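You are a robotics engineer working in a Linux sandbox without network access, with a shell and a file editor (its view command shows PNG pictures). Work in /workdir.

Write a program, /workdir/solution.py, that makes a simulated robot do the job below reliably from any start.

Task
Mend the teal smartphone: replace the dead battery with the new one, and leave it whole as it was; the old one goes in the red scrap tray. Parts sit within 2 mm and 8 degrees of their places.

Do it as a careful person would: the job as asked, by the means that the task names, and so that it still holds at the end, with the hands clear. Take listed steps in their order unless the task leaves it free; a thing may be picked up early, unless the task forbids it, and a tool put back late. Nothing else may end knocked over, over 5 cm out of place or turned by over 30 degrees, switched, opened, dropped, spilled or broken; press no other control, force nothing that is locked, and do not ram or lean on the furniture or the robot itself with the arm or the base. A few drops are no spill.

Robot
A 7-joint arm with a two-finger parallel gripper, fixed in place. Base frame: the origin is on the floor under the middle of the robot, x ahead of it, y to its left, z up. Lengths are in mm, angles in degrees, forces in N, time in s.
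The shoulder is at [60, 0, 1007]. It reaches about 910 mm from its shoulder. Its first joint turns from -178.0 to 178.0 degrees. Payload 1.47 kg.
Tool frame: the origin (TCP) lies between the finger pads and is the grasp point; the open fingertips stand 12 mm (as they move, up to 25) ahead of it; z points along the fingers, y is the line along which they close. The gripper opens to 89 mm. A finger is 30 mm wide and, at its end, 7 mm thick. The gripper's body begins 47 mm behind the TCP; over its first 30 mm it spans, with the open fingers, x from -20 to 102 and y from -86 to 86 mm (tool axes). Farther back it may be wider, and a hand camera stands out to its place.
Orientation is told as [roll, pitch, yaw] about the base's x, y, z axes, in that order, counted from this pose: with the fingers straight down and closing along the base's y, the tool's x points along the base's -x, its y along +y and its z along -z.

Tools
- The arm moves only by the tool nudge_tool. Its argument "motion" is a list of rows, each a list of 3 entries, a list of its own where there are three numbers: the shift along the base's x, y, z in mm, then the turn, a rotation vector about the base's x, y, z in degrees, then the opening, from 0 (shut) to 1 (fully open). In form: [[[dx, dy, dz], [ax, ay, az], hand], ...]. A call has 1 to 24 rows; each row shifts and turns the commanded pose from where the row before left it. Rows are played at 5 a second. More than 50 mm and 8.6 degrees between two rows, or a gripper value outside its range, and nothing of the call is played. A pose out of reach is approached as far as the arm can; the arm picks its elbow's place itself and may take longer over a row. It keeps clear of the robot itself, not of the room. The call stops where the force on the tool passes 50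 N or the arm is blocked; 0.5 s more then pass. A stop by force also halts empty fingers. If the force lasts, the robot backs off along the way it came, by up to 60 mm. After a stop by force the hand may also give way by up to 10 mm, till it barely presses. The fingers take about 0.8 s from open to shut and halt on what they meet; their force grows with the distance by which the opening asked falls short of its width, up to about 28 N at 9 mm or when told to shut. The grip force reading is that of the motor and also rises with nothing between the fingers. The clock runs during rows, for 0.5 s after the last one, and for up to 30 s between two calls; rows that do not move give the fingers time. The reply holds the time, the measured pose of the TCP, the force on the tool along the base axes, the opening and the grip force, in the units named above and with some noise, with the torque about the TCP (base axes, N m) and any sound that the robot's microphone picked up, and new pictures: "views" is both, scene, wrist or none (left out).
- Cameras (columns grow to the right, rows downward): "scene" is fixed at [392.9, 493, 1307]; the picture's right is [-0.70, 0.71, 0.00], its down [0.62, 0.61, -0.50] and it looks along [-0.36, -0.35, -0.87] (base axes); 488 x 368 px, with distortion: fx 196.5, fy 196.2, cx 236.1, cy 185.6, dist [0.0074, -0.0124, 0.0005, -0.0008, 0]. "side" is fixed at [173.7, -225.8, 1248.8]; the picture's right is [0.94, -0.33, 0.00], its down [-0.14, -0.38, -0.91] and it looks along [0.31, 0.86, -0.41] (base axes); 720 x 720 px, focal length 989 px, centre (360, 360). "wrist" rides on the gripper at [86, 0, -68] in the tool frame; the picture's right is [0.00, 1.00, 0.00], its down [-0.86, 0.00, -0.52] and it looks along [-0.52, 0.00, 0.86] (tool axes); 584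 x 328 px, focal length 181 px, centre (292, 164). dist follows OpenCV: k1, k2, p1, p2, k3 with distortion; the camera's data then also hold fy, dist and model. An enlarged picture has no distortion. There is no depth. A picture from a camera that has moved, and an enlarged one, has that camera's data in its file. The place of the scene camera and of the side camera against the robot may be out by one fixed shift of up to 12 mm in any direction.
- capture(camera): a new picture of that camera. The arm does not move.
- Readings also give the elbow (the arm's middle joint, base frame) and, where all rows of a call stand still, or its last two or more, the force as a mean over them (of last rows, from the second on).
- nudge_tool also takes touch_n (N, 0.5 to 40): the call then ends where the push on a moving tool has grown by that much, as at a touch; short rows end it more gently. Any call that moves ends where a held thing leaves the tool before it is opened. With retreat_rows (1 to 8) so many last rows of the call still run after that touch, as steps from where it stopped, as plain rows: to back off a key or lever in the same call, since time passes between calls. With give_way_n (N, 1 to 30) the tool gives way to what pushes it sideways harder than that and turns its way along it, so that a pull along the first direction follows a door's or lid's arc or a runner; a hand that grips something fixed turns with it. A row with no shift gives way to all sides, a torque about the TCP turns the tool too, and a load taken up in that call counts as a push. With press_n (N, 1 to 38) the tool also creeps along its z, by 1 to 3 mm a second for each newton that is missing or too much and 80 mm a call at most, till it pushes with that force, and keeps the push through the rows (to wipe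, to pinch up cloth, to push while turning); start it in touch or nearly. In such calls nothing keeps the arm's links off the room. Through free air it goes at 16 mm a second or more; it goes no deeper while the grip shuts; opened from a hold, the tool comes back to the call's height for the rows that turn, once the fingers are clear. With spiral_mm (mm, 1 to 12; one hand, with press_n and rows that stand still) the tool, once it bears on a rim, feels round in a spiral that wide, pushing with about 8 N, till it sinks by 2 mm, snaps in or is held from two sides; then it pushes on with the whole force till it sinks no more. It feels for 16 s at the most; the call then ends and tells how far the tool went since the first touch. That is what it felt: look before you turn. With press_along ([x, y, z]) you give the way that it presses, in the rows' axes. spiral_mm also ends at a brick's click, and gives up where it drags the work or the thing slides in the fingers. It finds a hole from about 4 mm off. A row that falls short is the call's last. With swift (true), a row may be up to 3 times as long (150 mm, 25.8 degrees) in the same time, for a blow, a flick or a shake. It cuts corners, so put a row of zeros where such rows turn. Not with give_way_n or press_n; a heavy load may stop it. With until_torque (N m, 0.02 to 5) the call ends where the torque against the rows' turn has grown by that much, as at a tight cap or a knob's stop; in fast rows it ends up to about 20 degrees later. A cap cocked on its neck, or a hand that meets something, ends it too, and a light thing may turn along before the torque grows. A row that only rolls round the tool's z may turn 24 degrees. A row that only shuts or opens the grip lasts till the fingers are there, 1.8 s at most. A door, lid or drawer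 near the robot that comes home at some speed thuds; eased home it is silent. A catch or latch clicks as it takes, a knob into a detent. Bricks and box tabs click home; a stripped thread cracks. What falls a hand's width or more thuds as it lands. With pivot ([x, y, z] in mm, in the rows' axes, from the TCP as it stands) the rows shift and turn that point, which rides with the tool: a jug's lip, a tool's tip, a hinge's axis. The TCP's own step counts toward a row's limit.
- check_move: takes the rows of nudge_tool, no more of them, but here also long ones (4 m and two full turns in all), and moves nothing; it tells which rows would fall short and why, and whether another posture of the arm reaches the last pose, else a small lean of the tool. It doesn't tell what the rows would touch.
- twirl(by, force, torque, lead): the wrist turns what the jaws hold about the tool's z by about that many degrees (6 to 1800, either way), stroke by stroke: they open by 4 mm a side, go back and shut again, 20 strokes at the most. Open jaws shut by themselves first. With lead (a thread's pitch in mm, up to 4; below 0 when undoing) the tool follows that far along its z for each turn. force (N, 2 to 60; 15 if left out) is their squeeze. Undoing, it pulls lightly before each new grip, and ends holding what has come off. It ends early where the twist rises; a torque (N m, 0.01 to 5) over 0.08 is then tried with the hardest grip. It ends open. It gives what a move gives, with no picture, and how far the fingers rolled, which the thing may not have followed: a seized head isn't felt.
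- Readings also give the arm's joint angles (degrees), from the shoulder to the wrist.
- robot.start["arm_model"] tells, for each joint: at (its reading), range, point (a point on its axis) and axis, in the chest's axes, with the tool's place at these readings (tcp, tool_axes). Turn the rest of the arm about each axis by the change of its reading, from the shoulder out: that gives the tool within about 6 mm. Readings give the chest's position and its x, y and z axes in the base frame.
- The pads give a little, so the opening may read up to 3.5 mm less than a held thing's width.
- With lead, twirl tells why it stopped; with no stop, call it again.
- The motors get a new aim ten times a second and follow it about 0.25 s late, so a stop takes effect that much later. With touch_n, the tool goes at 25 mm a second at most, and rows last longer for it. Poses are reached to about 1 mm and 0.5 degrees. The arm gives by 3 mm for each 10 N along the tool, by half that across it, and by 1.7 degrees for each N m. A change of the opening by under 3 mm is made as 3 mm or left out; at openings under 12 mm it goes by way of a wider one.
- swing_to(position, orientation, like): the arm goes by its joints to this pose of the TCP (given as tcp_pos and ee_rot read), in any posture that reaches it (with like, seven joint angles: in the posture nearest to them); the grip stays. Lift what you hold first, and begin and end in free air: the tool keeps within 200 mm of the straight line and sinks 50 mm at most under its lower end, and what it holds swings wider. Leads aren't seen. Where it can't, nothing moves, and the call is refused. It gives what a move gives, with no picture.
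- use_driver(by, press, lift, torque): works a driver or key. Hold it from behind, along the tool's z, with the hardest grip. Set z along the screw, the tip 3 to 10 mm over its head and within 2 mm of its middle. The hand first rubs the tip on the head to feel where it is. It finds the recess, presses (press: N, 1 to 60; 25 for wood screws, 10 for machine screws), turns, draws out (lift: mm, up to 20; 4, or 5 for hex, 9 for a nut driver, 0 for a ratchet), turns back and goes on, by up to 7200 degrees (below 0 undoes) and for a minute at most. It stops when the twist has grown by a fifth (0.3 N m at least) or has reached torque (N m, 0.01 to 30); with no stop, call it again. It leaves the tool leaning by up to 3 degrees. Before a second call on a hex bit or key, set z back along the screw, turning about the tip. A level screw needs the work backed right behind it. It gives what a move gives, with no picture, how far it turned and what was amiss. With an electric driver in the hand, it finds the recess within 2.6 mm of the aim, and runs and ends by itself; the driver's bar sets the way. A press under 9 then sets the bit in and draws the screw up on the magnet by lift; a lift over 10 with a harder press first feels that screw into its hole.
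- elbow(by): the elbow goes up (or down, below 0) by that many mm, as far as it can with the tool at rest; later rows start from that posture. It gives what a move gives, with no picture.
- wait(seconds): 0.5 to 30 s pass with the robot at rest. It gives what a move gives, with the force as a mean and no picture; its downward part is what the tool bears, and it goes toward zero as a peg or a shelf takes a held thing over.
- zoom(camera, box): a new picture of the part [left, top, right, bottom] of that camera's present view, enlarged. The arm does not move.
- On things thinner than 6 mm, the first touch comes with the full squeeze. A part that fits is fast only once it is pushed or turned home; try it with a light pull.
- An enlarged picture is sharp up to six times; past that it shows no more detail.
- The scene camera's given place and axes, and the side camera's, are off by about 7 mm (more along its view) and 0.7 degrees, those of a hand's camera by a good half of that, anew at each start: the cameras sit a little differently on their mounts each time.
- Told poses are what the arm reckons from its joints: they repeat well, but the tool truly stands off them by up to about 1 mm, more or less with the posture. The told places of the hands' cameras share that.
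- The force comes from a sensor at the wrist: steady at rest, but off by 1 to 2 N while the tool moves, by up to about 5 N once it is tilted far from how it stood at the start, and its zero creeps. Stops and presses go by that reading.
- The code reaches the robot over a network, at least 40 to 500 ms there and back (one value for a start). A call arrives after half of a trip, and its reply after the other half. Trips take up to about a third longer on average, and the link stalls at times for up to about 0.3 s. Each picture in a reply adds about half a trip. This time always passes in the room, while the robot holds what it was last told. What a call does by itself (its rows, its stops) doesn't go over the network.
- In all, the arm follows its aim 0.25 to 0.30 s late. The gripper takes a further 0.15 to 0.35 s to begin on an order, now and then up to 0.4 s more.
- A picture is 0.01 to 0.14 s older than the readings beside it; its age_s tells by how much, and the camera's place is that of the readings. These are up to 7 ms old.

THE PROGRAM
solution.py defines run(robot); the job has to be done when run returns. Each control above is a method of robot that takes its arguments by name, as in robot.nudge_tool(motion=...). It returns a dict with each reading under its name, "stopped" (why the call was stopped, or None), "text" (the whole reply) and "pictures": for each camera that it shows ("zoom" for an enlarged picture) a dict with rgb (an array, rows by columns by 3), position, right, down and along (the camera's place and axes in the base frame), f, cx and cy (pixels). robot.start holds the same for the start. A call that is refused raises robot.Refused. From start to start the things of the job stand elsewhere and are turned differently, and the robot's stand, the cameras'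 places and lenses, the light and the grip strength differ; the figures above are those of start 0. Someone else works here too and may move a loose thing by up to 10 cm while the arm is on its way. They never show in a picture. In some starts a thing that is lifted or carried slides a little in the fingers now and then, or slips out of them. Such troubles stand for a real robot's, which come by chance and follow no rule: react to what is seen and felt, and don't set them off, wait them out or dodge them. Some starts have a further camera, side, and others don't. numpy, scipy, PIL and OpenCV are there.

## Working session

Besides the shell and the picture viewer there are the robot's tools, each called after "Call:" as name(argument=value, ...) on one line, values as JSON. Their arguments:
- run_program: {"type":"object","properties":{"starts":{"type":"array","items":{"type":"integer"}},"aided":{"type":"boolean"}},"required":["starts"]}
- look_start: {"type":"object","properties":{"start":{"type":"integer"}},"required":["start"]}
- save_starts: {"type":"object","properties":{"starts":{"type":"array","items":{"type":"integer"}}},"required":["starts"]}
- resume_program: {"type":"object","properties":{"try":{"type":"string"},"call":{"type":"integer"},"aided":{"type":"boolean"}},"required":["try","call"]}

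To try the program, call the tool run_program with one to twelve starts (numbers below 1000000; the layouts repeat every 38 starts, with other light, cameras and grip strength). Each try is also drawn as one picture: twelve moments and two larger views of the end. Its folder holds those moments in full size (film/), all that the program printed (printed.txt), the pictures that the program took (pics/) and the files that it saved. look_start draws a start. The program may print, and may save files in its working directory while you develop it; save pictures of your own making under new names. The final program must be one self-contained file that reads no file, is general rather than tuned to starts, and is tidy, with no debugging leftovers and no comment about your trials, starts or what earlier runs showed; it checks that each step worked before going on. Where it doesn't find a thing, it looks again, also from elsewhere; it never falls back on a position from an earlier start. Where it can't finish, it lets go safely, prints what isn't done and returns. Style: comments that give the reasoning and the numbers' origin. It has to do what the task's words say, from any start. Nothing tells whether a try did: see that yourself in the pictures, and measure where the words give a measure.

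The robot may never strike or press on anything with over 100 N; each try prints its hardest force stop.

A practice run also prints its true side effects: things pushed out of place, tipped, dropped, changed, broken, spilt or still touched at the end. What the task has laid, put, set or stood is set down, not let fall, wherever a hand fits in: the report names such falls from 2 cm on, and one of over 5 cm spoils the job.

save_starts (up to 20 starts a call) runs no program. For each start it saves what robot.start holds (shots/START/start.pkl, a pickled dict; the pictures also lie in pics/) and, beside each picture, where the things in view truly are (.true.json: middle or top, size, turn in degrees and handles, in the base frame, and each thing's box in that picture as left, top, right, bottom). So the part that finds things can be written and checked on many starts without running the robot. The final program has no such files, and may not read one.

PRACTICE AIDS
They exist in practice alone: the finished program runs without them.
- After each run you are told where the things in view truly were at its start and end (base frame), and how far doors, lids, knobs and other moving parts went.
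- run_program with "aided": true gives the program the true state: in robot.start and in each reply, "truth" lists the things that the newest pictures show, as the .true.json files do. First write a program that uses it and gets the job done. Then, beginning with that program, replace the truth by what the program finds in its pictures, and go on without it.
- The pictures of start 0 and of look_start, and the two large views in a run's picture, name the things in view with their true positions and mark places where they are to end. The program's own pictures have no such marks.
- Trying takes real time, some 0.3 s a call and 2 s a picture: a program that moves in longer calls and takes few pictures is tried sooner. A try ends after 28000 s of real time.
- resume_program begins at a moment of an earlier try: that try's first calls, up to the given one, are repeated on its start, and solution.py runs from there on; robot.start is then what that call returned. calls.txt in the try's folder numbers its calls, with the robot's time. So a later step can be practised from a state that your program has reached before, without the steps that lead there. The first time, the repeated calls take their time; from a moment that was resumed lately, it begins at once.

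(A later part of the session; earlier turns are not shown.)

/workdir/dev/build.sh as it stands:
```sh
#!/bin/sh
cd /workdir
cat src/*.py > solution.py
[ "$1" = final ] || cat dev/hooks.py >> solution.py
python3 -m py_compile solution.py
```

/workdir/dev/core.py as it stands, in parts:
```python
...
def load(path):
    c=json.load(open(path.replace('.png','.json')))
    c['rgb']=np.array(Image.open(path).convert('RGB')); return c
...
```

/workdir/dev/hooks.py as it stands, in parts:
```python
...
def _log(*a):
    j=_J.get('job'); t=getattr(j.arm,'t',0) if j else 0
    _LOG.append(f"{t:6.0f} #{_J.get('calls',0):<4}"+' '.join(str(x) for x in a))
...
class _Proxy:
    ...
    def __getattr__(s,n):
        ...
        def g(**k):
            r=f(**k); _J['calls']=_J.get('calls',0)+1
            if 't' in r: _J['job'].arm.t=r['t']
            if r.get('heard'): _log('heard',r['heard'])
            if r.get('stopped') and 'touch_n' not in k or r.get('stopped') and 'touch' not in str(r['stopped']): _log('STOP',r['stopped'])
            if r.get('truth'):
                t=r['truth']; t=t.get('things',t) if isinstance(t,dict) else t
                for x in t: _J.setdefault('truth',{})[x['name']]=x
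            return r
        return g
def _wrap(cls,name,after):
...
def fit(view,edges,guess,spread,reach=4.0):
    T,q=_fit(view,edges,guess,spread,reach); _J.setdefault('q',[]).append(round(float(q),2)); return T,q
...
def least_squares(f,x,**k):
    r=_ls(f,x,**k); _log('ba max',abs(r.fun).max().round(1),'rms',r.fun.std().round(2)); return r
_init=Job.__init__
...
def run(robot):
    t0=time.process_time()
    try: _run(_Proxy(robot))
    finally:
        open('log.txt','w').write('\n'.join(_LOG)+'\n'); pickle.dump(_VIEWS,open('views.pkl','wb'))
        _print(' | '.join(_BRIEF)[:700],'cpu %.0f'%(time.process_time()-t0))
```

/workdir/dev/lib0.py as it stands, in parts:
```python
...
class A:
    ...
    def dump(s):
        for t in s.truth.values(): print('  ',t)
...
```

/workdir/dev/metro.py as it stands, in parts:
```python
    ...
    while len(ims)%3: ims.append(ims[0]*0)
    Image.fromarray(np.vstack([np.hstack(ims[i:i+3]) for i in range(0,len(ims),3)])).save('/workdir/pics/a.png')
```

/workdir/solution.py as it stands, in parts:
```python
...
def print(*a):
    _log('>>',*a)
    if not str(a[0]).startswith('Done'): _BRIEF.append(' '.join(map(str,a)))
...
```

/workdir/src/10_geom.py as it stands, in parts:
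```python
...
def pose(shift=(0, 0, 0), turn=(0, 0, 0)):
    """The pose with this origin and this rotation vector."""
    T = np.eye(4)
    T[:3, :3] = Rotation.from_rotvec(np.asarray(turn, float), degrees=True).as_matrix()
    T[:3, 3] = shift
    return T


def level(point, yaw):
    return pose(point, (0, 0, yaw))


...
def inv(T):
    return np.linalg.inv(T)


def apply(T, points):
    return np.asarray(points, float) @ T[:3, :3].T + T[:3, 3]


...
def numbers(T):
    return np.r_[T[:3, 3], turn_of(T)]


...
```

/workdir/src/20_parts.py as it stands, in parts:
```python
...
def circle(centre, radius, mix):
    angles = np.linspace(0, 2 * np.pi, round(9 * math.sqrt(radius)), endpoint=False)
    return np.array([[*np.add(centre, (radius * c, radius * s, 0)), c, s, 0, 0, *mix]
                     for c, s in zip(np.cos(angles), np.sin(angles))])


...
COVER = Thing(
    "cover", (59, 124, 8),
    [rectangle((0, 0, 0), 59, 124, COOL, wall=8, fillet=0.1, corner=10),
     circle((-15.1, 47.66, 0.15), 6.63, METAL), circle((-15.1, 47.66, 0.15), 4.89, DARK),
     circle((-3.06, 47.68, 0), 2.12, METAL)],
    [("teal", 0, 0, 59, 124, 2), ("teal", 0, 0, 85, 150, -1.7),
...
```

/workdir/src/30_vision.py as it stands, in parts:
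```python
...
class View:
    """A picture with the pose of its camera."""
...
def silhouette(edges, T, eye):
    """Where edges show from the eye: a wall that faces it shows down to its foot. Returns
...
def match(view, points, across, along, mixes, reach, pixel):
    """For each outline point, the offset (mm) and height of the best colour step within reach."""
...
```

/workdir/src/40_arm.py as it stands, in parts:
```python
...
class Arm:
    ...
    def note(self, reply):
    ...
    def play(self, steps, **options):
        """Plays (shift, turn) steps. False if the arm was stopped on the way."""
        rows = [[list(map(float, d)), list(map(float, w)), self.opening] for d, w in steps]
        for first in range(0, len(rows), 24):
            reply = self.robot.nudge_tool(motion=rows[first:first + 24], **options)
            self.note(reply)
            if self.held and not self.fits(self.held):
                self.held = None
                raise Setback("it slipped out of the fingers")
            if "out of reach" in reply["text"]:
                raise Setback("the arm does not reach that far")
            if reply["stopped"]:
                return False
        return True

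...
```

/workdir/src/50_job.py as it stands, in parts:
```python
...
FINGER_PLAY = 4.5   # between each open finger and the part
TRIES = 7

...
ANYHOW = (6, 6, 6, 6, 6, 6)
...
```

```bash
cd /workdir; ls runs/017_start8; head -40 runs/017_start8/log.txt
```

```text
calls.txt
film
film.png
log.txt
pics
printed.txt
solution.py
views.pkl
     1 #5   spot None (0.23, 0.35, 36, 0.02)
    25 #9   spot [320.8  474.01 763.64   0.     0.    44.73] (1.0, 1.0, 12, 0.01)
    39 #12  gains [1.41 1.48 1.49]
    39 #12  >> Done: find the phone
    64 #24  STOP stopped in row 6: the force on the tool changed by as much as was asked; the commanded pose now lies on the row's line, as far along as the tool got
    66 #25  STOP stopped in row 3: the force on the tool changed by as much as was asked; the commanded pose now lies on the row's line, as far along as the tool got
    66 #25  touch 15.3 F [-0.33  0.01  0.66]
    66 #25  ba max 7.5 rms 2.52
    66 #25  calib [317.68 473.55 778.94   0.     0.    45.17] cam [-3.34  2.21 -9.78 -0.19  0.47  0.28] (0.83, 0.98, 36, 0.91)
    66 #25  >> Done: calibrate the hand camera
    71 #30  spot for cover [102.  -0. -31.   0.   0.   0.]
    76 #33  sight cover [ 0.22 -0.67 -0.12 -0.14 -0.03  0.08] [0.91]
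    84 #39    settle [-0.09  0.02 -0.05  0.14  0.13 -0.16] F [0.1 0.2 0.1]
    92 #46    settle [-0.09  0.02  0.95 -0.36  0.33 -0.16] F [0.1 0.2 0.1]
    96 #48  heard pop
    96 #48  picked cover [-0.03  0.15 -1.14  0.36 -0.33  0.16] 58.8
    99 #51  grip cover [-0.48  0.08 -1.06  0.35 -0.34  0.28] [0.97] 58.8
   104 #53  STOP stopped in row 6: the force on the tool changed by as much as was asked; the commanded pose now lies on the row's line, as far along as the tool got
   106 #54  STOP stopped in row 4: the force on the tool changed by as much as was asked; the commanded pose now lies on the row's line, as far along as the tool got
   109 #56  released cover [101.75   0.62 -31.54  -0.25  -0.04   0.11]
   112 #59  sight cover [102.21   0.95 -31.23  -0.24  -0.09   0.13] [0.9]
   112 #59  >> Done: take off the cover
   117 #63  spot for coil plate [-96. -32. -33.   0.   0.   0.]
   121 #65  >> Setback (take out the coil plate): the arm does not reach that far
   126 #69  spot for coil plate [-96. -32. -33.   0.   0.   0.]
   130 #71  >> Setback (take out the coil plate): the arm does not reach that far
   134 #75  spot for coil plate [-96. -32. -33.   0.   0.   0.]
   137 #77  >> Setback (take out the coil plate): the arm does not reach that far
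   141 #81  spot for coil plate [-96. -32. -33.   0.   0.   0.]
   144 #83  >> Setback (take out the coil plate): the arm does not reach that far
   148 #87  spot for coil plate [-96. -32. -33.   0.   0.   0.]
   152 #89  >> Setback (take out the coil plate): the arm does not reach that far
   156 #93  spot for coil plate [-96. -32. -33.   0.   0.   0.]
   159 #95  >> Setback (take out the coil plate): the arm does not reach that far
   163 #99  spot for coil plate [-96. -30. -33.   0.   0.   0.]
   167 #101 >> Setback (take out the coil plate): the arm does not reach that far
   167 #101 >> Not done: take out the coil plate; take out the connector bracket; put the dead battery in the scrap tray; fit the new battery; refit the connector bracket; refit the coil plate; refit the cover
```

```bash
cd /workdir; python3 - <<'E'
s=open('dev/hooks.py').read()
s=s.replace("""            if r.get('stopped') and 'touch_n' not in k or r.get('stopped') and 'touch' not in str(r['stopped']): _log('STOP',r['stopped'])
""","""            if r.get('stopped') and 'as was asked' not in str(r['stopped']): _log('STOP',r['stopped'])
            if 'out of reach' in r.get('text',''): _log('REACH',[l for l in r['text'].split('\\n') if 'out of reach' in l][0][:300],r['joint angles'],r['tcp_pos'],r['ee_rot'])
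""")
s=s.replace("""    return r
Arm.play=_p""","""    if sys._getframe(1).f_code.co_name=='settle' and _J.get('verbose'):
        _log('    st',numbers(inv(sys._getframe(1).f_locals['goal'])@self.hand))
    return r
Arm.play=_p
_J['verbose']=True""")
s=s.replace("_log('ba max',abs(r.fun).max().round(1),'rms',r.fun.std().round(2))","_log('ba max',abs(r.fun).max().round(1),'rms',r.fun.std().round(2),r.fun.round(1) if _J.get('verbose') else '')")
open('dev/hooks.py','w').write(s)
s=open('src/50_job.py').read()
s=s.replace("TRIES = 7","TRIES = 2")
open('src/50_job.py','w').write(s)
E
dev/build.sh
```

```text
(no output)
```

Call:
run_program(starts=[8])

```text
start 8: the program ran to its end; ended at 123 s after 64 calls; force stops 0; side effects: none; picture: runs/018_start8/film.png
truly, at the start (base frame, mm): new battery middle [233.0, 279.0, 754.0], turned 26.0 degrees; smartphone cover middle [318.0, 474.0, 775.0], turned 45.0 degrees; red scrap tray top [166.0, 407.0, 744.0], turned 45.0 degrees; battery rest middle [236.0, 274.0, 746.0], turned 26.0 degrees; scrap tray middle [166.0, 407.0, 752.0], turned 45.0 degrees
truly, at the end (base frame, mm): new battery middle [233.0, 279.0, 754.0], turned 26.0 degrees; coil plate middle [327.0, 465.0, 774.0], turned 45.0 degrees; connector bracket middle [299.0, 493.0, 775.0], turned 45.0 degrees; smartphone cover middle [390.0, 546.0, 744.0], turned 45.0 degrees; dead battery middle [322.0, 470.0, 773.0], turned 45.0 degrees; red scrap tray top [166.0, 407.0, 744.0], turned 45.0 degrees; scrap tray middle [166.0, 407.0, 752.0], turned 45.0 degrees; smartphone leaflet middle [160.0, 653.0, 873.0], turned 44.0 degrees; battery rest middle [236.0, 274.0, 746.0], turned 26.0 degrees; polishing cloth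 middle [546.0, 725.0, 758.0], its own corners [[602.0, 713.0, 741.0], [589.0, 792.0, 751.0], [419.0, 720.0, 741.0], [561.0, 664.0, 741.0]], 24% lying open
Setback (take out the coil plate): the arm does not reach that far | Setback (take out the coil plate): the arm does not reach that far | Not done: take out the coil plate; take out the connector bracket; put the dead battery in the scrap tray; fit the new battery; refit the connector bracket; refit the coil plate; refit the cover cpu 35
```

```bash
cd /workdir; cat $(ls -d runs/* | tail -1)/log.txt | cut -c1-420
```

```text
     1 #5   spot None (0.33, 0.35, 36, 0.02)
    27 #9   spot [320.73 473.98 763.73   0.     0.    44.74] (1.0, 1.0, 12, 0.01)
    41 #12  gains [1.41 1.48 1.49]
    41 #12  >> Done: find the phone
    67 #25  touch 15.11 F [ 0.   -0.02  0.46]
    67 #25  ba max 5.5 rms 2.22 [-0.9  0.4  1.8 -0.8  5.5  0.2  0.7 -0.4  1.9  1.7 -4.8  3.3  0.8  0.2 -3.7 -0.1 -3.4 -4.9 -0.6 -0.3  0.1 -1.2  0.1  1.4 -0.3  0.5  1.5]
    67 #25  calib [318.35 473.84 778.84   0.     0.    44.67] cam [-1.81  2.1  -9.7  -0.17  0.18  0.65] (0.84, 0.98, 36, 0.91)
    67 #25  >> Done: calibrate the hand camera
    72 #30  spot for cover [102.   0. -31.   0.   0.   0.]
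    77 #33  sight cover [ 0.01  0.12 -0.23 -0.21  0.02  0.22] [0.9]
    82 #36      st [ 0.13  0.61 -0.65  0.21 -0.02  0.12]
    83 #37      st [-0.36 -0.03  0.35  0.21 -0.02  0.12]
    83 #37    settle [-0.36 -0.03  0.35  0.21 -0.02  0.12] F [0.  0.  0.4]
    85 #38    settle [-0.22  0.54 -0.35 -0.09  0.08 -0.18] F [0.4 0.  0.2]
    89 #40  heard pop
    89 #40  picked cover [ 0.46 -0.44 -0.05  0.09 -0.08  0.18] 59.2
    92 #43  grip cover [ 0.24 -0.78 -0.14  0.2  -0.27 -0.07] [0.96] 58.8
   102 #48  released cover [101.7    0.37 -31.51  -0.1    0.03   0.07]
   104 #51  sight cover [101.95   0.73 -31.62  -0.17  -0.03   0.  ] [0.92]
   104 #51  >> Done: take off the cover
   109 #55  spot for coil plate [-96. -32. -33.   0.   0.   0.]
   113 #57  REACH out of reach, approached as far as the arm can: row 4 (row 4: joint 1 at its end (1 is at the shoulder); short by 8.0 mm and 2.0 degrees) [175.2, -67.3, -94.5, 107.7, -68.1, 77.3, -34.5] [327.2, 460.8, 835.3] [0.1, 2.4, -45.6]
   113 #57  >> Setback (take out the coil plate): the arm does not reach that far
   118 #61  spot for coil plate [-96. -32. -33.   0.   0.   0.]
   121 #63  REACH out of reach, approached as far as the arm can: row 4 (row 4: joint 1 at its end (1 is at the shoulder); short by 6.0 mm and 2.0 degrees) [175.2, -72.6, -91.3, 107.1, -72.3, 82.0, -33.4] [327.5, 460.8, 833.9] [-0.1, 2.2, -45.5]
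   121 #63  >> Setback (take out the coil plate): the arm does not reach that far
   121 #63  >> Not done: take out the coil plate; take out the connector bracket; put the dead battery in the scrap tray; fit the new battery; refit the connector bracket; refit the coil plate; refit the cover
```

```bash
cd /workdir; python3 - <<'E'
s=open('dev/hooks.py').read()
s=s.replace("""            if r.get('heard')""","""            if 'elbow' in r: _J.setdefault('joints',[]).append(f"{_J['calls']} {n} {r['tcp_pos']} {r['ee_rot']} {r['joint angles']} {r['elbow']}")
            if r.get('heard')""")
s=s.replace("pickle.dump(_VIEWS","open('joints.txt','w').write('\\n'.join(_J['joints'])+'\\n'); pickle.dump(_VIEWS")
open('dev/hooks.py','w').write(s)
E
dev/build.sh
```

```text
(no output)
```

Call:
run_program(starts=[8])

```text
start 8: the program ran to its end; ended at 128 s after 71 calls; force stops 0; side effects: none; picture: runs/019_start8/film.png
truly, at the start (base frame, mm): new battery middle [233.0, 279.0, 754.0], turned 26.0 degrees; smartphone cover middle [318.0, 474.0, 775.0], turned 45.0 degrees; red scrap tray top [166.0, 407.0, 744.0], turned 45.0 degrees; battery rest middle [236.0, 274.0, 746.0], turned 26.0 degrees; scrap tray middle [166.0, 407.0, 752.0], turned 45.0 degrees
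truly, at the end (base frame, mm): new battery middle [233.0, 279.0, 754.0], turned 26.0 degrees; coil plate middle [327.0, 465.0, 774.0], turned 45.0 degrees; connector bracket middle [299.0, 493.0, 775.0], turned 45.0 degrees; smartphone cover middle [390.0, 546.0, 744.0], turned 45.0 degrees; dead battery middle [322.0, 470.0, 773.0], turned 45.0 degrees; red scrap tray top [166.0, 407.0, 744.0], turned 45.0 degrees; scrap tray middle [166.0, 407.0, 752.0], turned 45.0 degrees; smartphone leaflet middle [160.0, 653.0, 873.0], turned 44.0 degrees; battery rest middle [236.0, 274.0, 746.0], turned 26.0 degrees; polishing cloth middle [546.0, 725.0, 758.0], its own corners [[602.0, 713.0, 741.0], [589.0, 792.0, 751.0], [419.0, 720.0, 741.0], [561.0, 664.0, 741.0]], 24% lying open
Setback (take out the coil plate): the arm does not reach that far | Setback (take out the coil plate): the arm does not reach that far | Not done: take out the coil plate; take out the connector bracket; put the dead battery in the scrap tray; fit the new battery; refit the connector bracket; refit the coil plate; refit the cover cpu 34
```

```bash
cd /workdir; cat $(ls -d runs/* | tail -1)/joints.txt | sed 's/nudge_tool//' | awk 'NR<14 || NR%2==0' | cut -c1-200
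```

```text
1  [446.1, 163.0, 993.0] [0.0, 0.0, 0.0] [98.9, -29.8, -64.7, 122.5, -28.0, 73.4, -133.9] [126.0, -117.0, 1272.0]
7  [245.7, 354.7, 993.6] [-0.1, 0.0, 0.0] [108.9, -19.5, -41.6, 127.0, -13.9, 68.5, -105.8] [112.9, -46.0, 1296.2]
10  [313.3, 310.9, 993.2] [0.0, 0.0, 0.0] [105.5, -22.1, -48.3, 126.7, -17.5, 69.4, -114.2] [119.2, -65.1, 1291.9]
11  [313.2, 310.5, 893.3] [0.1, 30.0, -45.3] [110.9, -14.6, -72.3, 138.3, 20.7, 50.9, -108.9] [127.8, -36.9, 1295.1]
13  [281.5, 435.6, 828.0] [-0.1, -0.1, -45.2] [120.7, 29.3, -61.3, 121.2, 34.4, 49.4, -96.0] [15.2, 166.0, 1250.0]
15  [320.9, 474.0, 828.7] [-0.2, 0.1, -90.4] [113.9, 42.3, -62.3, 107.6, 44.6, 58.6, -57.4] [15.1, 215.9, 1207.0]
17  [320.1, 473.8, 828.8] [0.1, 0.1, 0.0] [103.1, 32.2, -47.1, 109.3, 30.1, 51.5, -139.0] [54.9, 190.1, 1236.2]
19  [320.9, 474.1, 828.7] [0.2, 0.1, -45.1] [109.5, 37.0, -55.4, 108.6, 37.5, 54.5, -98.5] [33.9, 202.9, 1223.1]
21  [321.0, 473.2, 813.2] [0.1, -0.4, -45.6] [108.6, 38.4, -53.9, 108.9, 38.4, 53.0, -98.4] [33.9, 209.0, 1217.1]
22  [320.9, 473.6, 813.5] [-0.1, -0.3, -45.5] [108.3, 38.4, -53.7, 108.6, 38.3, 53.3, -98.4] [35.0, 209.0, 1217.0]
23  [320.9, 473.5, 813.5] [-0.1, -0.3, -45.5] [108.3, 38.4, -53.7, 108.6, 38.3, 53.3, -98.4] [35.0, 209.0, 1217.0]
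24  [320.8, 474.0, 803.6] [-0.2, -0.3, -45.5] [107.4, 39.3, -52.4, 108.7, 39.0, 52.2, -98.8] [37.0, 213.1, 1214.0]
25  [321.0, 474.0, 803.6] [0.0, 0.2, -45.5] [107.1, 39.0, -52.1, 109.0, 39.3, 51.9, -99.2] [38.0, 212.0, 1215.1]
26  [321.3, 474.1, 828.4] [0.0, 0.2, -45.5] [108.3, 36.3, -54.0, 108.5, 36.4, 54.2, -97.4] [38.1, 201.1, 1225.0]
29  [325.4, 410.9, 908.9] [-0.3, 30.0, -45.4] [107.1, 18.9, -67.2, 118.9, 52.3, 68.1, -121.2] [73.2, 123.0, 1278.0]
32  [317.5, 473.6, 828.7] [0.4, 0.0, -44.7] [114.9, 41.8, -62.4, 108.5, 44.2, 57.7, -102.6] [12.0, 212.9, 1209.0]
35  [317.5, 473.8, 804.1] [-0.1, 0.2, -45.2] [113.3, 44.6, -60.3, 108.5, 47.3, 56.4, -103.8] [13.0, 223.9, 1196.9]
37  [317.1, 474.0, 802.7] [-0.3, -0.3, -44.7] [113.3, 44.8, -60.2, 108.3, 46.9, 56.5, -103.9] [12.8, 225.1, 1195.9]
39  [318.4, 474.0, 803.1] [0.4, 0.0, -44.7] [113.3, 44.5, -60.1, 108.8, 47.3, 55.6, -104.4] [13.0, 223.9, 1197.8]
41  [317.8, 473.9, 803.4] [-0.2, -0.1, -45.1] [113.1, 44.6, -60.1, 108.3, 46.9, 56.3, -103.6] [14.1, 224.0, 1197.0]
43  [317.8, 473.3, 794.4] [0.1, -0.3, -44.9] [112.7, 45.1, -59.1, 108.8, 47.6, 54.9, -104.2] [14.0, 227.1, 1195.0]
45  [317.1, 474.3, 793.6] [0.1, -0.3, -44.9] [112.6, 45.3, -58.9, 108.7, 47.7, 54.8, -104.1] [14.0, 226.9, 1194.1]
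47  [317.7, 474.2, 803.3] [-0.1, -0.1, -44.8] [112.8, 44.2, -59.5, 108.4, 46.4, 55.9, -103.6] [14.8, 223.1, 1198.0]
49  [389.9, 546.3, 807.4] [-0.1, 0.2, -44.9] [93.5, 56.6, -52.8, 79.5, 46.6, 66.7, -100.2] [85.9, 264.1, 1142.2]
52  [389.7, 547.1, 762.5] [-0.2, -0.2, -44.9] [92.9, 61.0, -50.9, 79.6, 49.4, 63.1, -101.2] [87.2, 274.0, 1120.1]
54  [388.9, 547.1, 762.4] [-0.2, -0.2, -44.8] [92.9, 60.9, -50.9, 79.8, 49.3, 63.0, -101.2] [87.0, 274.0, 1121.2]
56  [389.0, 547.6, 828.7] [-0.1, -0.2, -44.9] [93.4, 54.7, -52.9, 78.6, 44.3, 68.5, -98.9] [85.9, 260.0, 1149.9]
59  [310.6, 311.9, 908.6] [-0.1, 29.8, -45.3] [108.2, -17.6, -68.7, 137.6, 17.0, 52.4, -104.7] [128.1, -51.0, 1291.8]
63  [325.5, 410.2, 909.2] [0.0, 30.1, -45.1] [159.6, -19.3, -109.9, 122.8, 15.8, 49.6, -96.7] [184.0, 7.1, 1278.1]
65  [309.9, 311.0, 909.1] [0.1, 29.8, -45.0] [133.0, -88.2, -75.7, 133.3, -56.9, 78.8, -48.0] [296.9, -179.1, 1029.0]
69  [324.9, 410.2, 909.1] [-0.2, 30.2, -45.1] [152.4, -84.5, -79.7, 118.3, -59.2, 74.6, -45.0] [341.9, -88.9, 1043.9]
71  [327.3, 461.0, 909.6] [-0.1, 2.4, -44.9] [174.9, -65.9, -85.6, 103.3, -64.0, 86.6, -36.3] [328.9, 29.0, 1130.1]
```

```bash
cd /workdir; python3 - <<'E'
import pickle
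for i in range(20):
    s=pickle.load(open(f'shots/{i}/start.pkl','rb')); print(i,s['joint angles'],end='; ' if i%2==0 else '\n')
E
cat > dev/s4.py <<'E'
def run(robot):
    arm=Arm(robot); L=[]
    def pr(tag,r): arm.note(r); L.append(r); print(tag,r['t'],r['tcp_pos'],r['ee_rot'][2],r['joint angles'],r['elbow'])
    def go(tag,T): arm.go(T); pr(tag,robot.nudge_tool(motion=[[[0,0,0],[0,0,0],1]]))
    P=level((318,474,779),45)
    r=robot.elbow(by=300); pr('elbow',r); print(r['text'][:200])
    go('look',P@level((-40,0,200),0))
    pr('elbow',robot.elbow(by=300))
    for k in range(2):
        go('yaw',P@level((0,0,60),-45)); go('yaw',P@level((0,0,60),45)); go('batt',P@level((-198,-78,50),-19)); go('ph',P@level((0,0,50),0))
        go('lean',P@pose((0,27,50),(30,0,0))); go('leanpark',P@pose((-90,-120,50),(30,0,0))); go('tray',P@level((-155,60,50),-90));  go('batt',P@level((-198,-78,50),-19)); go('ph',P@level((0,0,50),0))
    pr('elbow',robot.elbow(by=300))
E
cat src/10_geom.py src/20_parts.py src/30_vision.py src/40_arm.py dev/s4.py > solution.py
```

```text
0 [54.6, -26.3, 0.4, 123.6, 0.2, 82.6, -125.0]; 1 [99.9, 11.6, 0.4, 89.1, -0.1, 79.3, -79.6]
2 [109.4, -6.2, 1.2, 114.0, 0.1, 72.2, -69.5]; 3 [29.1, -3.8, 0.2, 103.3, 0.0, 80.5, -150.7]
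4 [67.4, -2.3, 0.7, 110.1, 0.0, 72.2, -112.0]; 5 [60.4, 4.1, 0.8, 100.9, -0.1, 75.0, -118.7]
6 [100.9, -1.2, 1.0, 112.5, 0.0, 68.7, -78.2]; 7 [87.6, -41.2, -40.8, 120.1, -25.5, 93.0, -126.9]
8 [98.9, -29.8, -64.7, 122.5, -28.0, 73.4, -133.9]; 9 [100.0, -5.0, 0.4, 113.9, 0.1, 71.2, -79.7]
10 [68.8, -11.1, 0.3, 119.3, 0.1, 71.9, -111.1]; 11 [92.4, -30.1, -62.4, 108.6, -26.4, 86.7, -144.8]
12 [40.4, 1.8, 1.9, 104.0, -0.1, 74.0, -137.6]; 13 [81.0, -25.2, 0.3, 132.1, 0.1, 73.2, -98.8]
14 [61.8, -17.1, 4.3, 120.1, 1.3, 76.9, -114.4]; 15 [78.7, 5.6, 0.4, 105.0, 0.0, 69.3, -100.9]
16 [48.5, -9.0, 1.0, 122.0, 0.2, 67.1, -130.4]; 17 [104.9, -1.5, 0.8, 99.1, 0.0, 82.4, -74.4]
18 [59.9, -7.7, 1.1, 112.3, 0.2, 75.4, -119.0]; 19 [78.0, -4.1, 3.1, 117.0, 0.2, 67.1, -99.0]
```

Call:
run_program(starts=[8])

```text
start 8: the program ran to its end; ended at 74 s after 41 calls; force stops 0; side effects: none; picture: runs/020_start8/film.png
truly, at the start (base frame, mm): new battery middle [233.0, 279.0, 754.0], turned 26.0 degrees; smartphone cover middle [318.0, 474.0, 775.0], turned 45.0 degrees; red scrap tray top [166.0, 407.0, 744.0], turned 45.0 degrees; battery rest middle [236.0, 274.0, 746.0], turned 26.0 degrees; scrap tray middle [166.0, 407.0, 752.0], turned 45.0 degrees
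truly, at the end (base frame, mm): new battery middle [233.0, 279.0, 754.0], turned 26.0 degrees; smartphone cover middle [318.0, 474.0, 775.0], turned 45.0 degrees; red scrap tray top [166.0, 407.0, 744.0], turned 45.0 degrees; scrap tray middle [166.0, 407.0, 752.0], turned 45.0 degrees; smartphone leaflet middle [160.0, 653.0, 873.0], turned 44.0 degrees; battery rest middle [236.0, 274.0, 746.0], turned 26.0 degrees; polishing cloth middle [546.0, 725.0, 758.0], its own corners [[602.0, 713.0, 741.0], [589.0, 792.0, 751.0], [419.0, 720.0, 741.0], [561.0, 664.0, 741.0]], 24% lying open
 [445.7, 163.6, 992.8] 0.1 [77.2, -16.8, -49.2, 123.6, -13.7, 68.1, -145.7] [87.0, -58.9, 1297.0]
t: 1.3
tcp_pos: [445.7, 163.6, 992.8]
ee_rot: [0.0, 0.0, 0.1]
wrist_force: [0.2, 0.2, 0.0]
wrist_torque: [-0.04, 0.02, 0.0]
finger_gap: 88.8
gripper_force: 0.0
joint angles: [77.2, -16.8, -49.2, 123.6
look 5.3 [290.0, 444.9, 979.5] -45.2 [85.3, 6.0, -23.7, 108.2, 2.6, 66.4, -74.1] [86.9, 76.9, 1293.0]
elbow 6.4 [290.0, 444.9, 979.5] -45.2 [85.3, 6.0, -23.7, 108.2, 2.6, 66.4, -74.1] [86.9, 76.9, 1293.0]
yaw 9.7 [318.6, 474.0, 839.1] -89.8 [87.2, 24.8, -28.3, 109.8, 15.0, 49.2, -39.0] [93.1, 162.9, 1253.8]
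yaw 14.2 [317.6, 474.5, 839.0] -0.3 [74.1, 22.6, -13.8, 110.3, 7.2, 47.9, -123.1] [116.0, 149.9, 1258.0]
batt 17.8 [232.3, 278.0, 829.5] -63.5 [77.3, -14.2, -20.3, 156.6, -7.6, 36.8, -52.8] [73.0, -27.9, 1302.9]
ph 21.1 [317.9, 474.3, 828.8] -45.3 [77.2, 24.2, -17.1, 110.1, 9.2, 47.4, -79.4] [112.0, 158.0, 1254.1]
lean 23.9 [299.8, 493.0, 829.9] -45.3 [58.1, 23.3, -3.2, 113.7, 44.7, 46.6, -112.0] [149.0, 138.0, 1254.9]
leanpark 27.0 [338.9, 325.8, 828.5] -44.8 [45.6, 9.3, -8.5, 132.7, 41.7, 50.8, -128.6] [135.0, 65.1, 1288.0]
tray 32.4 [166.5, 407.2, 828.7] -134.9 [60.0, 3.9, 15.4, 137.9, -1.7, 38.4, 31.5] [83.0, 68.0, 1295.9]
batt 36.2 [233.2, 278.1, 828.1] -64.0 [59.9, -13.0, -2.0, 156.5, -0.5, 36.3, -57.6] [53.9, -14.0, 1304.2]
ph 39.5 [317.5, 474.0, 829.2] -44.8 [59.8, 23.1, 1.8, 110.4, -1.0, 46.9, -73.0] [140.9, 142.1, 1256.0]
yaw 42.8 [318.0, 473.8, 838.8] -90.1 [67.5, 21.9, -6.4, 110.8, 2.8, 47.1, -30.3] [126.1, 143.0, 1259.9]
yaw 47.2 [318.4, 474.2, 838.7] 0.1 [54.0, 22.3, 8.1, 110.2, -4.1, 47.9, -115.8] [147.9, 133.0, 1258.1]
batt 51.1 [232.2, 278.5, 828.9] -64.0 [52.5, -13.0, 6.2, 156.3, 1.9, 36.7, -59.0] [46.0, -9.1, 1304.1]
ph 54.4 [318.5, 474.2, 828.4] -45.2 [56.7, 23.1, 4.9, 110.7, -2.0, 46.3, -72.2] [145.9, 139.2, 1256.2]
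lean 57.4 [299.1, 493.2, 829.8] -44.8 [37.1, 24.4, 19.9, 114.8, 33.0, 41.6, -105.1] [182.1, 114.1, 1253.1]
leanpark 60.4 [338.8, 326.1, 829.0] -44.8 [21.5, 9.4, 16.2, 133.2, 37.1, 48.5, -125.3] [146.0, 49.1, 1288.0]
tray 65.5 [166.4, 406.8, 828.6] -135.1 [35.7, 4.7, 39.5, 138.1, -4.7, 38.1, 33.9] [93.2, 65.2, 1296.0]
batt 69.2 [232.7, 279.0, 828.3] -64.1 [35.2, -14.1, 24.3, 156.4, 9.8, 36.6, -65.0] [26.9, 3.1, 1303.0]
ph 72.5 [318.2, 473.5, 829.2] -45.2 [40.4, 24.8, 23.0, 110.4, -13.3, 47.6, -64.2] [174.1, 124.0, 1253.1]
elbow 73.6 [318.3, 473.6, 829.2] -45.2 [40.4, 24.8, 23.0, 110.4, -13.3, 47.6, -64.2] [174.1, 124.0, 1253.1]
```

```bash
cd /workdir; cat > dev/off.py <<'E'
import sys,time,json,pickle,glob
from PIL import Image
for f in ('10_geom','20_parts','30_vision','40_arm','50_job'): exec(open(f'/workdir/src/{f}.py').read())
np.set_printoptions(precision=2, suppress=True, linewidth=200)
def rundir(r,s=None): return sorted(glob.glob(f'/workdir/runs/{r:03d}_start{"*" if s is None else s}'))[0]
def views(r,s=None):
    d=rundir(r,s); out={}
    for n,hand,at,gains in pickle.load(open(d+'/views.pkl','rb')):
        f=[x for x in glob.glob(f'{d}/pics/{n:03d}_*.png')]
        if not f: continue
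        c=json.load(open(f[0].replace('.png','.json'))); c['rgb']=np.array(Image.open(f[0]).convert('RGB'))
        v=View(c,at,gains); v.hand=hand; v.file=f[0]; out[n]=v
    return out
def phone(r,s=None):
    l=[l for l in open(rundir(r,s)+'/log.txt') if ' calib [' in l][-1]
    x=[float(a) for a in l.split('[')[1].split(']')[0].split()]
    return level(x[:3],x[5])
def project(v,P):
    p=apply(inv(v.pose),P); return p[:,:2]/p[:,2:]*v.focal+v.centre
def draw(v,edges,T,scale=1,reach=1.5,gain=1):
    im=cv2.resize(np.clip(v.rgb*gain,0,255).astype(np.uint8),None,fx=scale,fy=scale)
    p,m,al=silhouette(edges,T,v.eye); px=np.linalg.norm(p-v.eye,axis=1).mean()/v.focal
    off,st=match(v,p,m,al,edges[:,7:],reach,px)
    for q,q2,o,s in zip(project(v,p)*scale,project(v,p+off[:,None]*m)*scale,off,st):
        ok=s>7 and abs(o)<max(.3,px)
        cv2.circle(im,(int(q[0]),int(q[1])),1,(0,255,0) if ok else (255,0,255),-1)
        if not ok and s>7: cv2.circle(im,(int(q2[0]),int(q2[1])),1,(255,255,0),-1)
    return im,off,st
def save(ims,n=2,f='/workdir/pics/a.png'):
    ims=list(ims)
    while len(ims)%n: ims.append(ims[0]*0)
    Image.fromarray(np.vstack([np.hstack(ims[i:i+n]) for i in range(0,len(ims),n)])).save(f)
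E
cat > /tmp/t.py <<'E'
exec(open('/workdir/dev/off.py').read())
V=views(18); P=phone(18); ims=[]
for n in (14,16,18,20):
    v=V[n]; v.pose=v.hand@pose((0,86,68),(148.85,0,0))@pose((-1.81,2.1,-9.7),(-0.17,0.18,0.65)); v.eye=v.pose[:3,3]
    T,q=fit(v,COVER.edges,P,(5,5,5,.01,.01,2)); T2,q2=fit(v,COVER.edges,T,ANYHOW,1)
    im,off,st=draw(v,COVER.edges,T,1.5); ims.append(im)
    print(n,numbers(inv(P)@T),q,numbers(inv(P)@T2),q2)
    k=np.cumsum([0,22,22,13,13,23,20,13]); print([ (np.median(off[a:b]).round(2),np.median(st[a:b]).round()) for a,b in zip(k,k[1:])])
save(ims)
E
python3 /tmp/t.py | sed 's/np.float..//g'
```

```text
Traceback (most recent call last):
  File "/tmp/t.py", line 4, in <module>
    v=V[n]; v.pose=v.hand@pose((0,86,68),(148.85,0,0))@pose((-1.81,2.1,-9.7),(-0.17,0.18,0.65)); v.eye=v.pose[:3,3]
      ~^^^
KeyError: 14
```

View /workdir/pics/a.png

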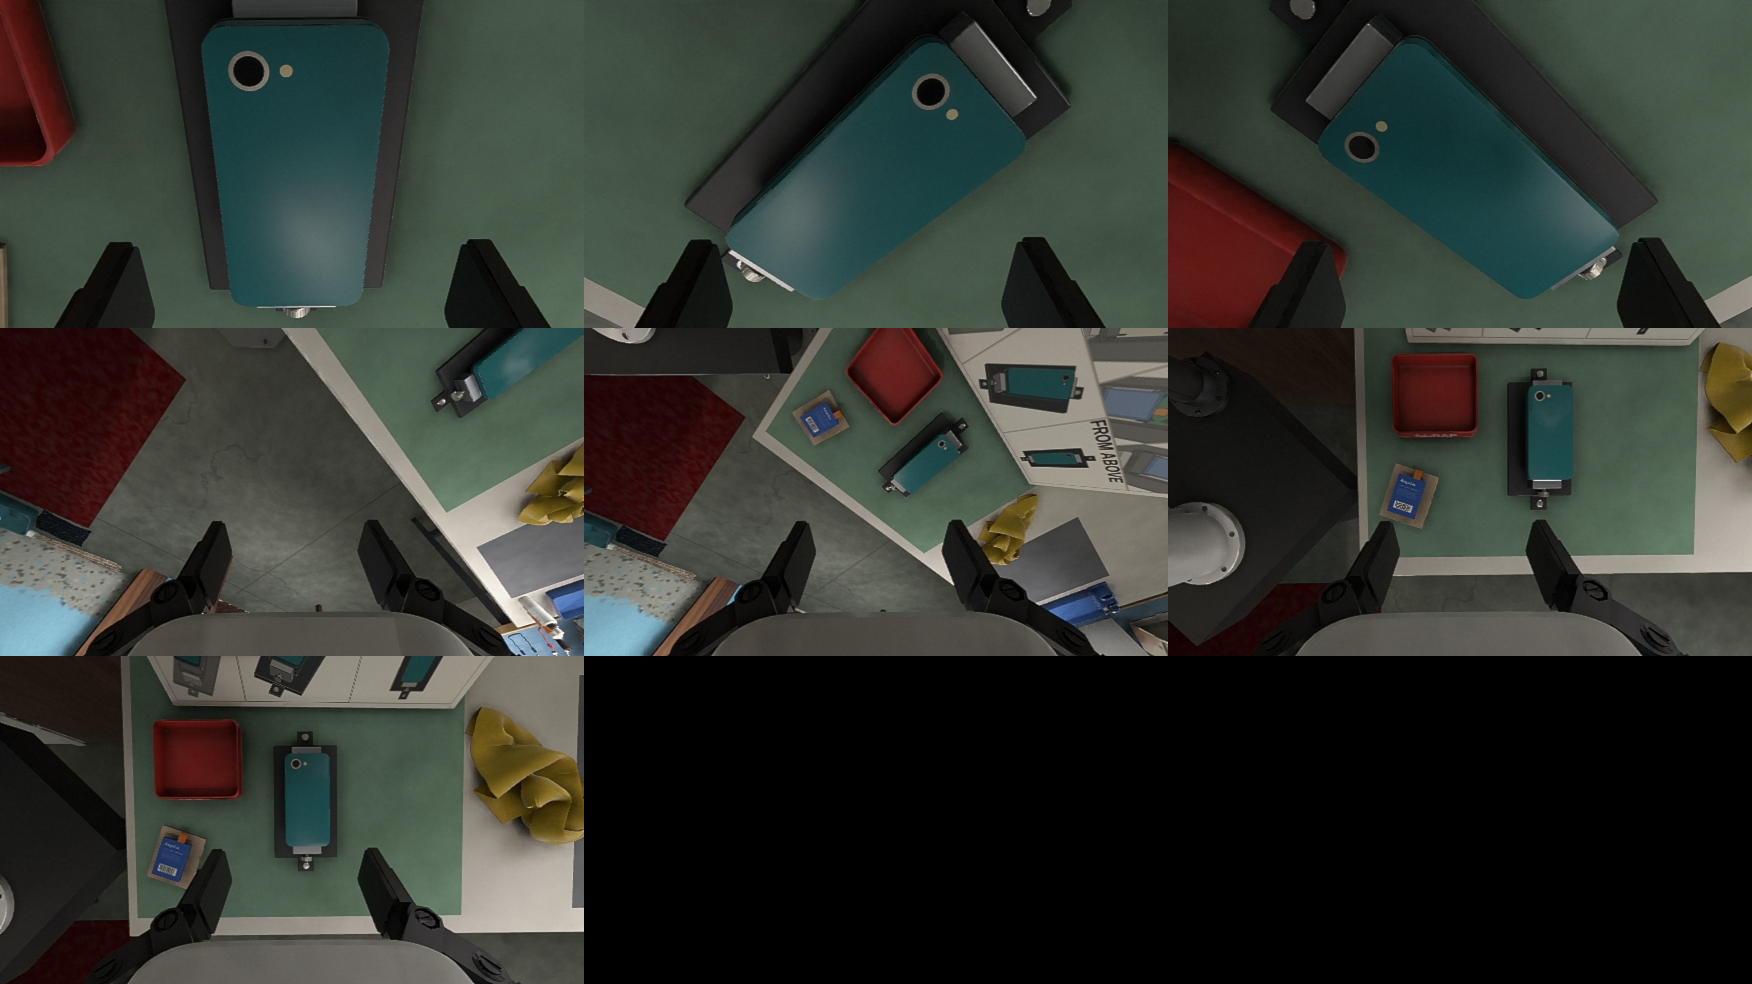

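```bash
cd /workdir; ls runs/018_start8/pics/*.png | xargs -n1 basename | tr '\n' ' '; head -24 runs/018_start8/calls.txt | tr '\n' ';'; python3 -c "
import pickle;print([v[0] for v in pickle.load(open('runs/018_start8/views.pkl','rb'))])"
```

```text
000_scene.png 000_side.png 000_wrist.png 002_wrist.png 003_zoom.png 005_zoom.png 006_zoom.png 008_scene.png 011_wrist.png 012_zoom.png 017_wrist.png 019_zoom.png 022_zoom.png 025_zoom.png 027_zoom.png 037_wrist.png 040_wrist.png 044_zoom.png 056_zoom.png 066_zoom.png 069_wrist.png 071_wrist.png 076_wrist.png 078_wrist.png 1 1.1 s nudge_tool;2 1.4 s capture;3 6.7 s zoom;4 11.4 s zoom;5 15.3 s zoom;6 19.2 s capture;7 27.2 s nudge_tool;8 27.6 s capture;9 32.9 s zoom;10 37.8 s nudge_tool;11 40.8 s nudge_tool;12 41.2 s capture;13 43.3 s nudge_tool;14 43.6 s zoom;15 47.3 s nudge_tool;16 47.6 s zoom;17 52.5 s nudge_tool;18 52.9 s zoom;19 56.4 s nudge_tool;20 56.9 s zoom;21 59.6 s nudge_tool;22 62.0 s nudge_tool;23 63.3 s nudge_tool;24 65.4 s nudge_tool;[2, 3, 4, 5, 8, 9, 12, 14, 16, 18, 20, 28, 30, 33, 43, 51, 53, 55, 59, 61]
```

```bash
cd /workdir; python3 - <<'E'
s=open('dev/off.py').read()
s=s.replace("""    for n,hand,at,gains in pickle.load(open(d+'/views.pkl','rb')):
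        f=[x for x in glob.glob(f'{d}/pics/{n:03d}_*.png')]
        if not f: continue
""","""    fs=[f for f in sorted(glob.glob(d+'/pics/*.png'),key=lambda f:int(f.split('/')[-1].split('_')[0])) if '/000_' not in f and 'scene' not in f and 'side' not in f]
    for f,(n,hand,at,gains) in zip(fs,pickle.load(open(d+'/views.pkl','rb'))):
        f=[f]
""")
open('dev/off.py','w').write(s)
E
python3 /tmp/t.py | sed 's/np.float..//g'
```

```text
14 [-0.24  0.01  0.29 -0.    0.   -0.1 ] 0.8333333333333334 [-0.17  0.09  0.36 -0.08  0.55  0.01] 0.8412698412698413
[((0.05), (13.0)), ((-0.06), (33.0)), ((-0.22), (5.0)), ((0.06), (20.0)), ((-0.02), (45.0)), ((0.01), (121.0)), ((-0.01), (48.0))]
16 [ 0.09 -0.11  0.13  0.   -0.    0.28] 0.9761904761904762 [ 0.14 -0.08  0.37  0.17 -0.47  0.17] 0.9603174603174603
[((-0.11), (29.0)), ((0.03), (25.0)), ((-0.42), (23.0)), ((0.01), (32.0)), ((0.01), (34.0)), ((0.01), (69.0)), ((0.03), (41.0))]
18 [ 0.15  0.08 -0.64  0.   -0.   -0.19] 0.9920634920634921 [ 0.16  0.05 -0.75 -0.01 -0.34 -0.24] 0.9761904761904762
[((0.22), (16.0)), ((0.09), (30.0)), ((-0.15), (29.0)), ((-0.14), (19.0)), ((0.02), (40.0)), ((0.0), (103.0)), ((0.01), (51.0))]
20 [-0.1  -0.02  0.09 -0.   -0.    0.05] 0.9126984126984127 [-0.1  -0.06  0.01 -0.12  0.02  0.07] 0.9126984126984127
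[((-0.01), (33.0)), ((-0.03), (27.0)), ((-0.14), (5.0)), ((0.11), (26.0)), ((-0.0), (47.0)), ((0.0), (114.0)), ((-0.0), (52.0))]
```

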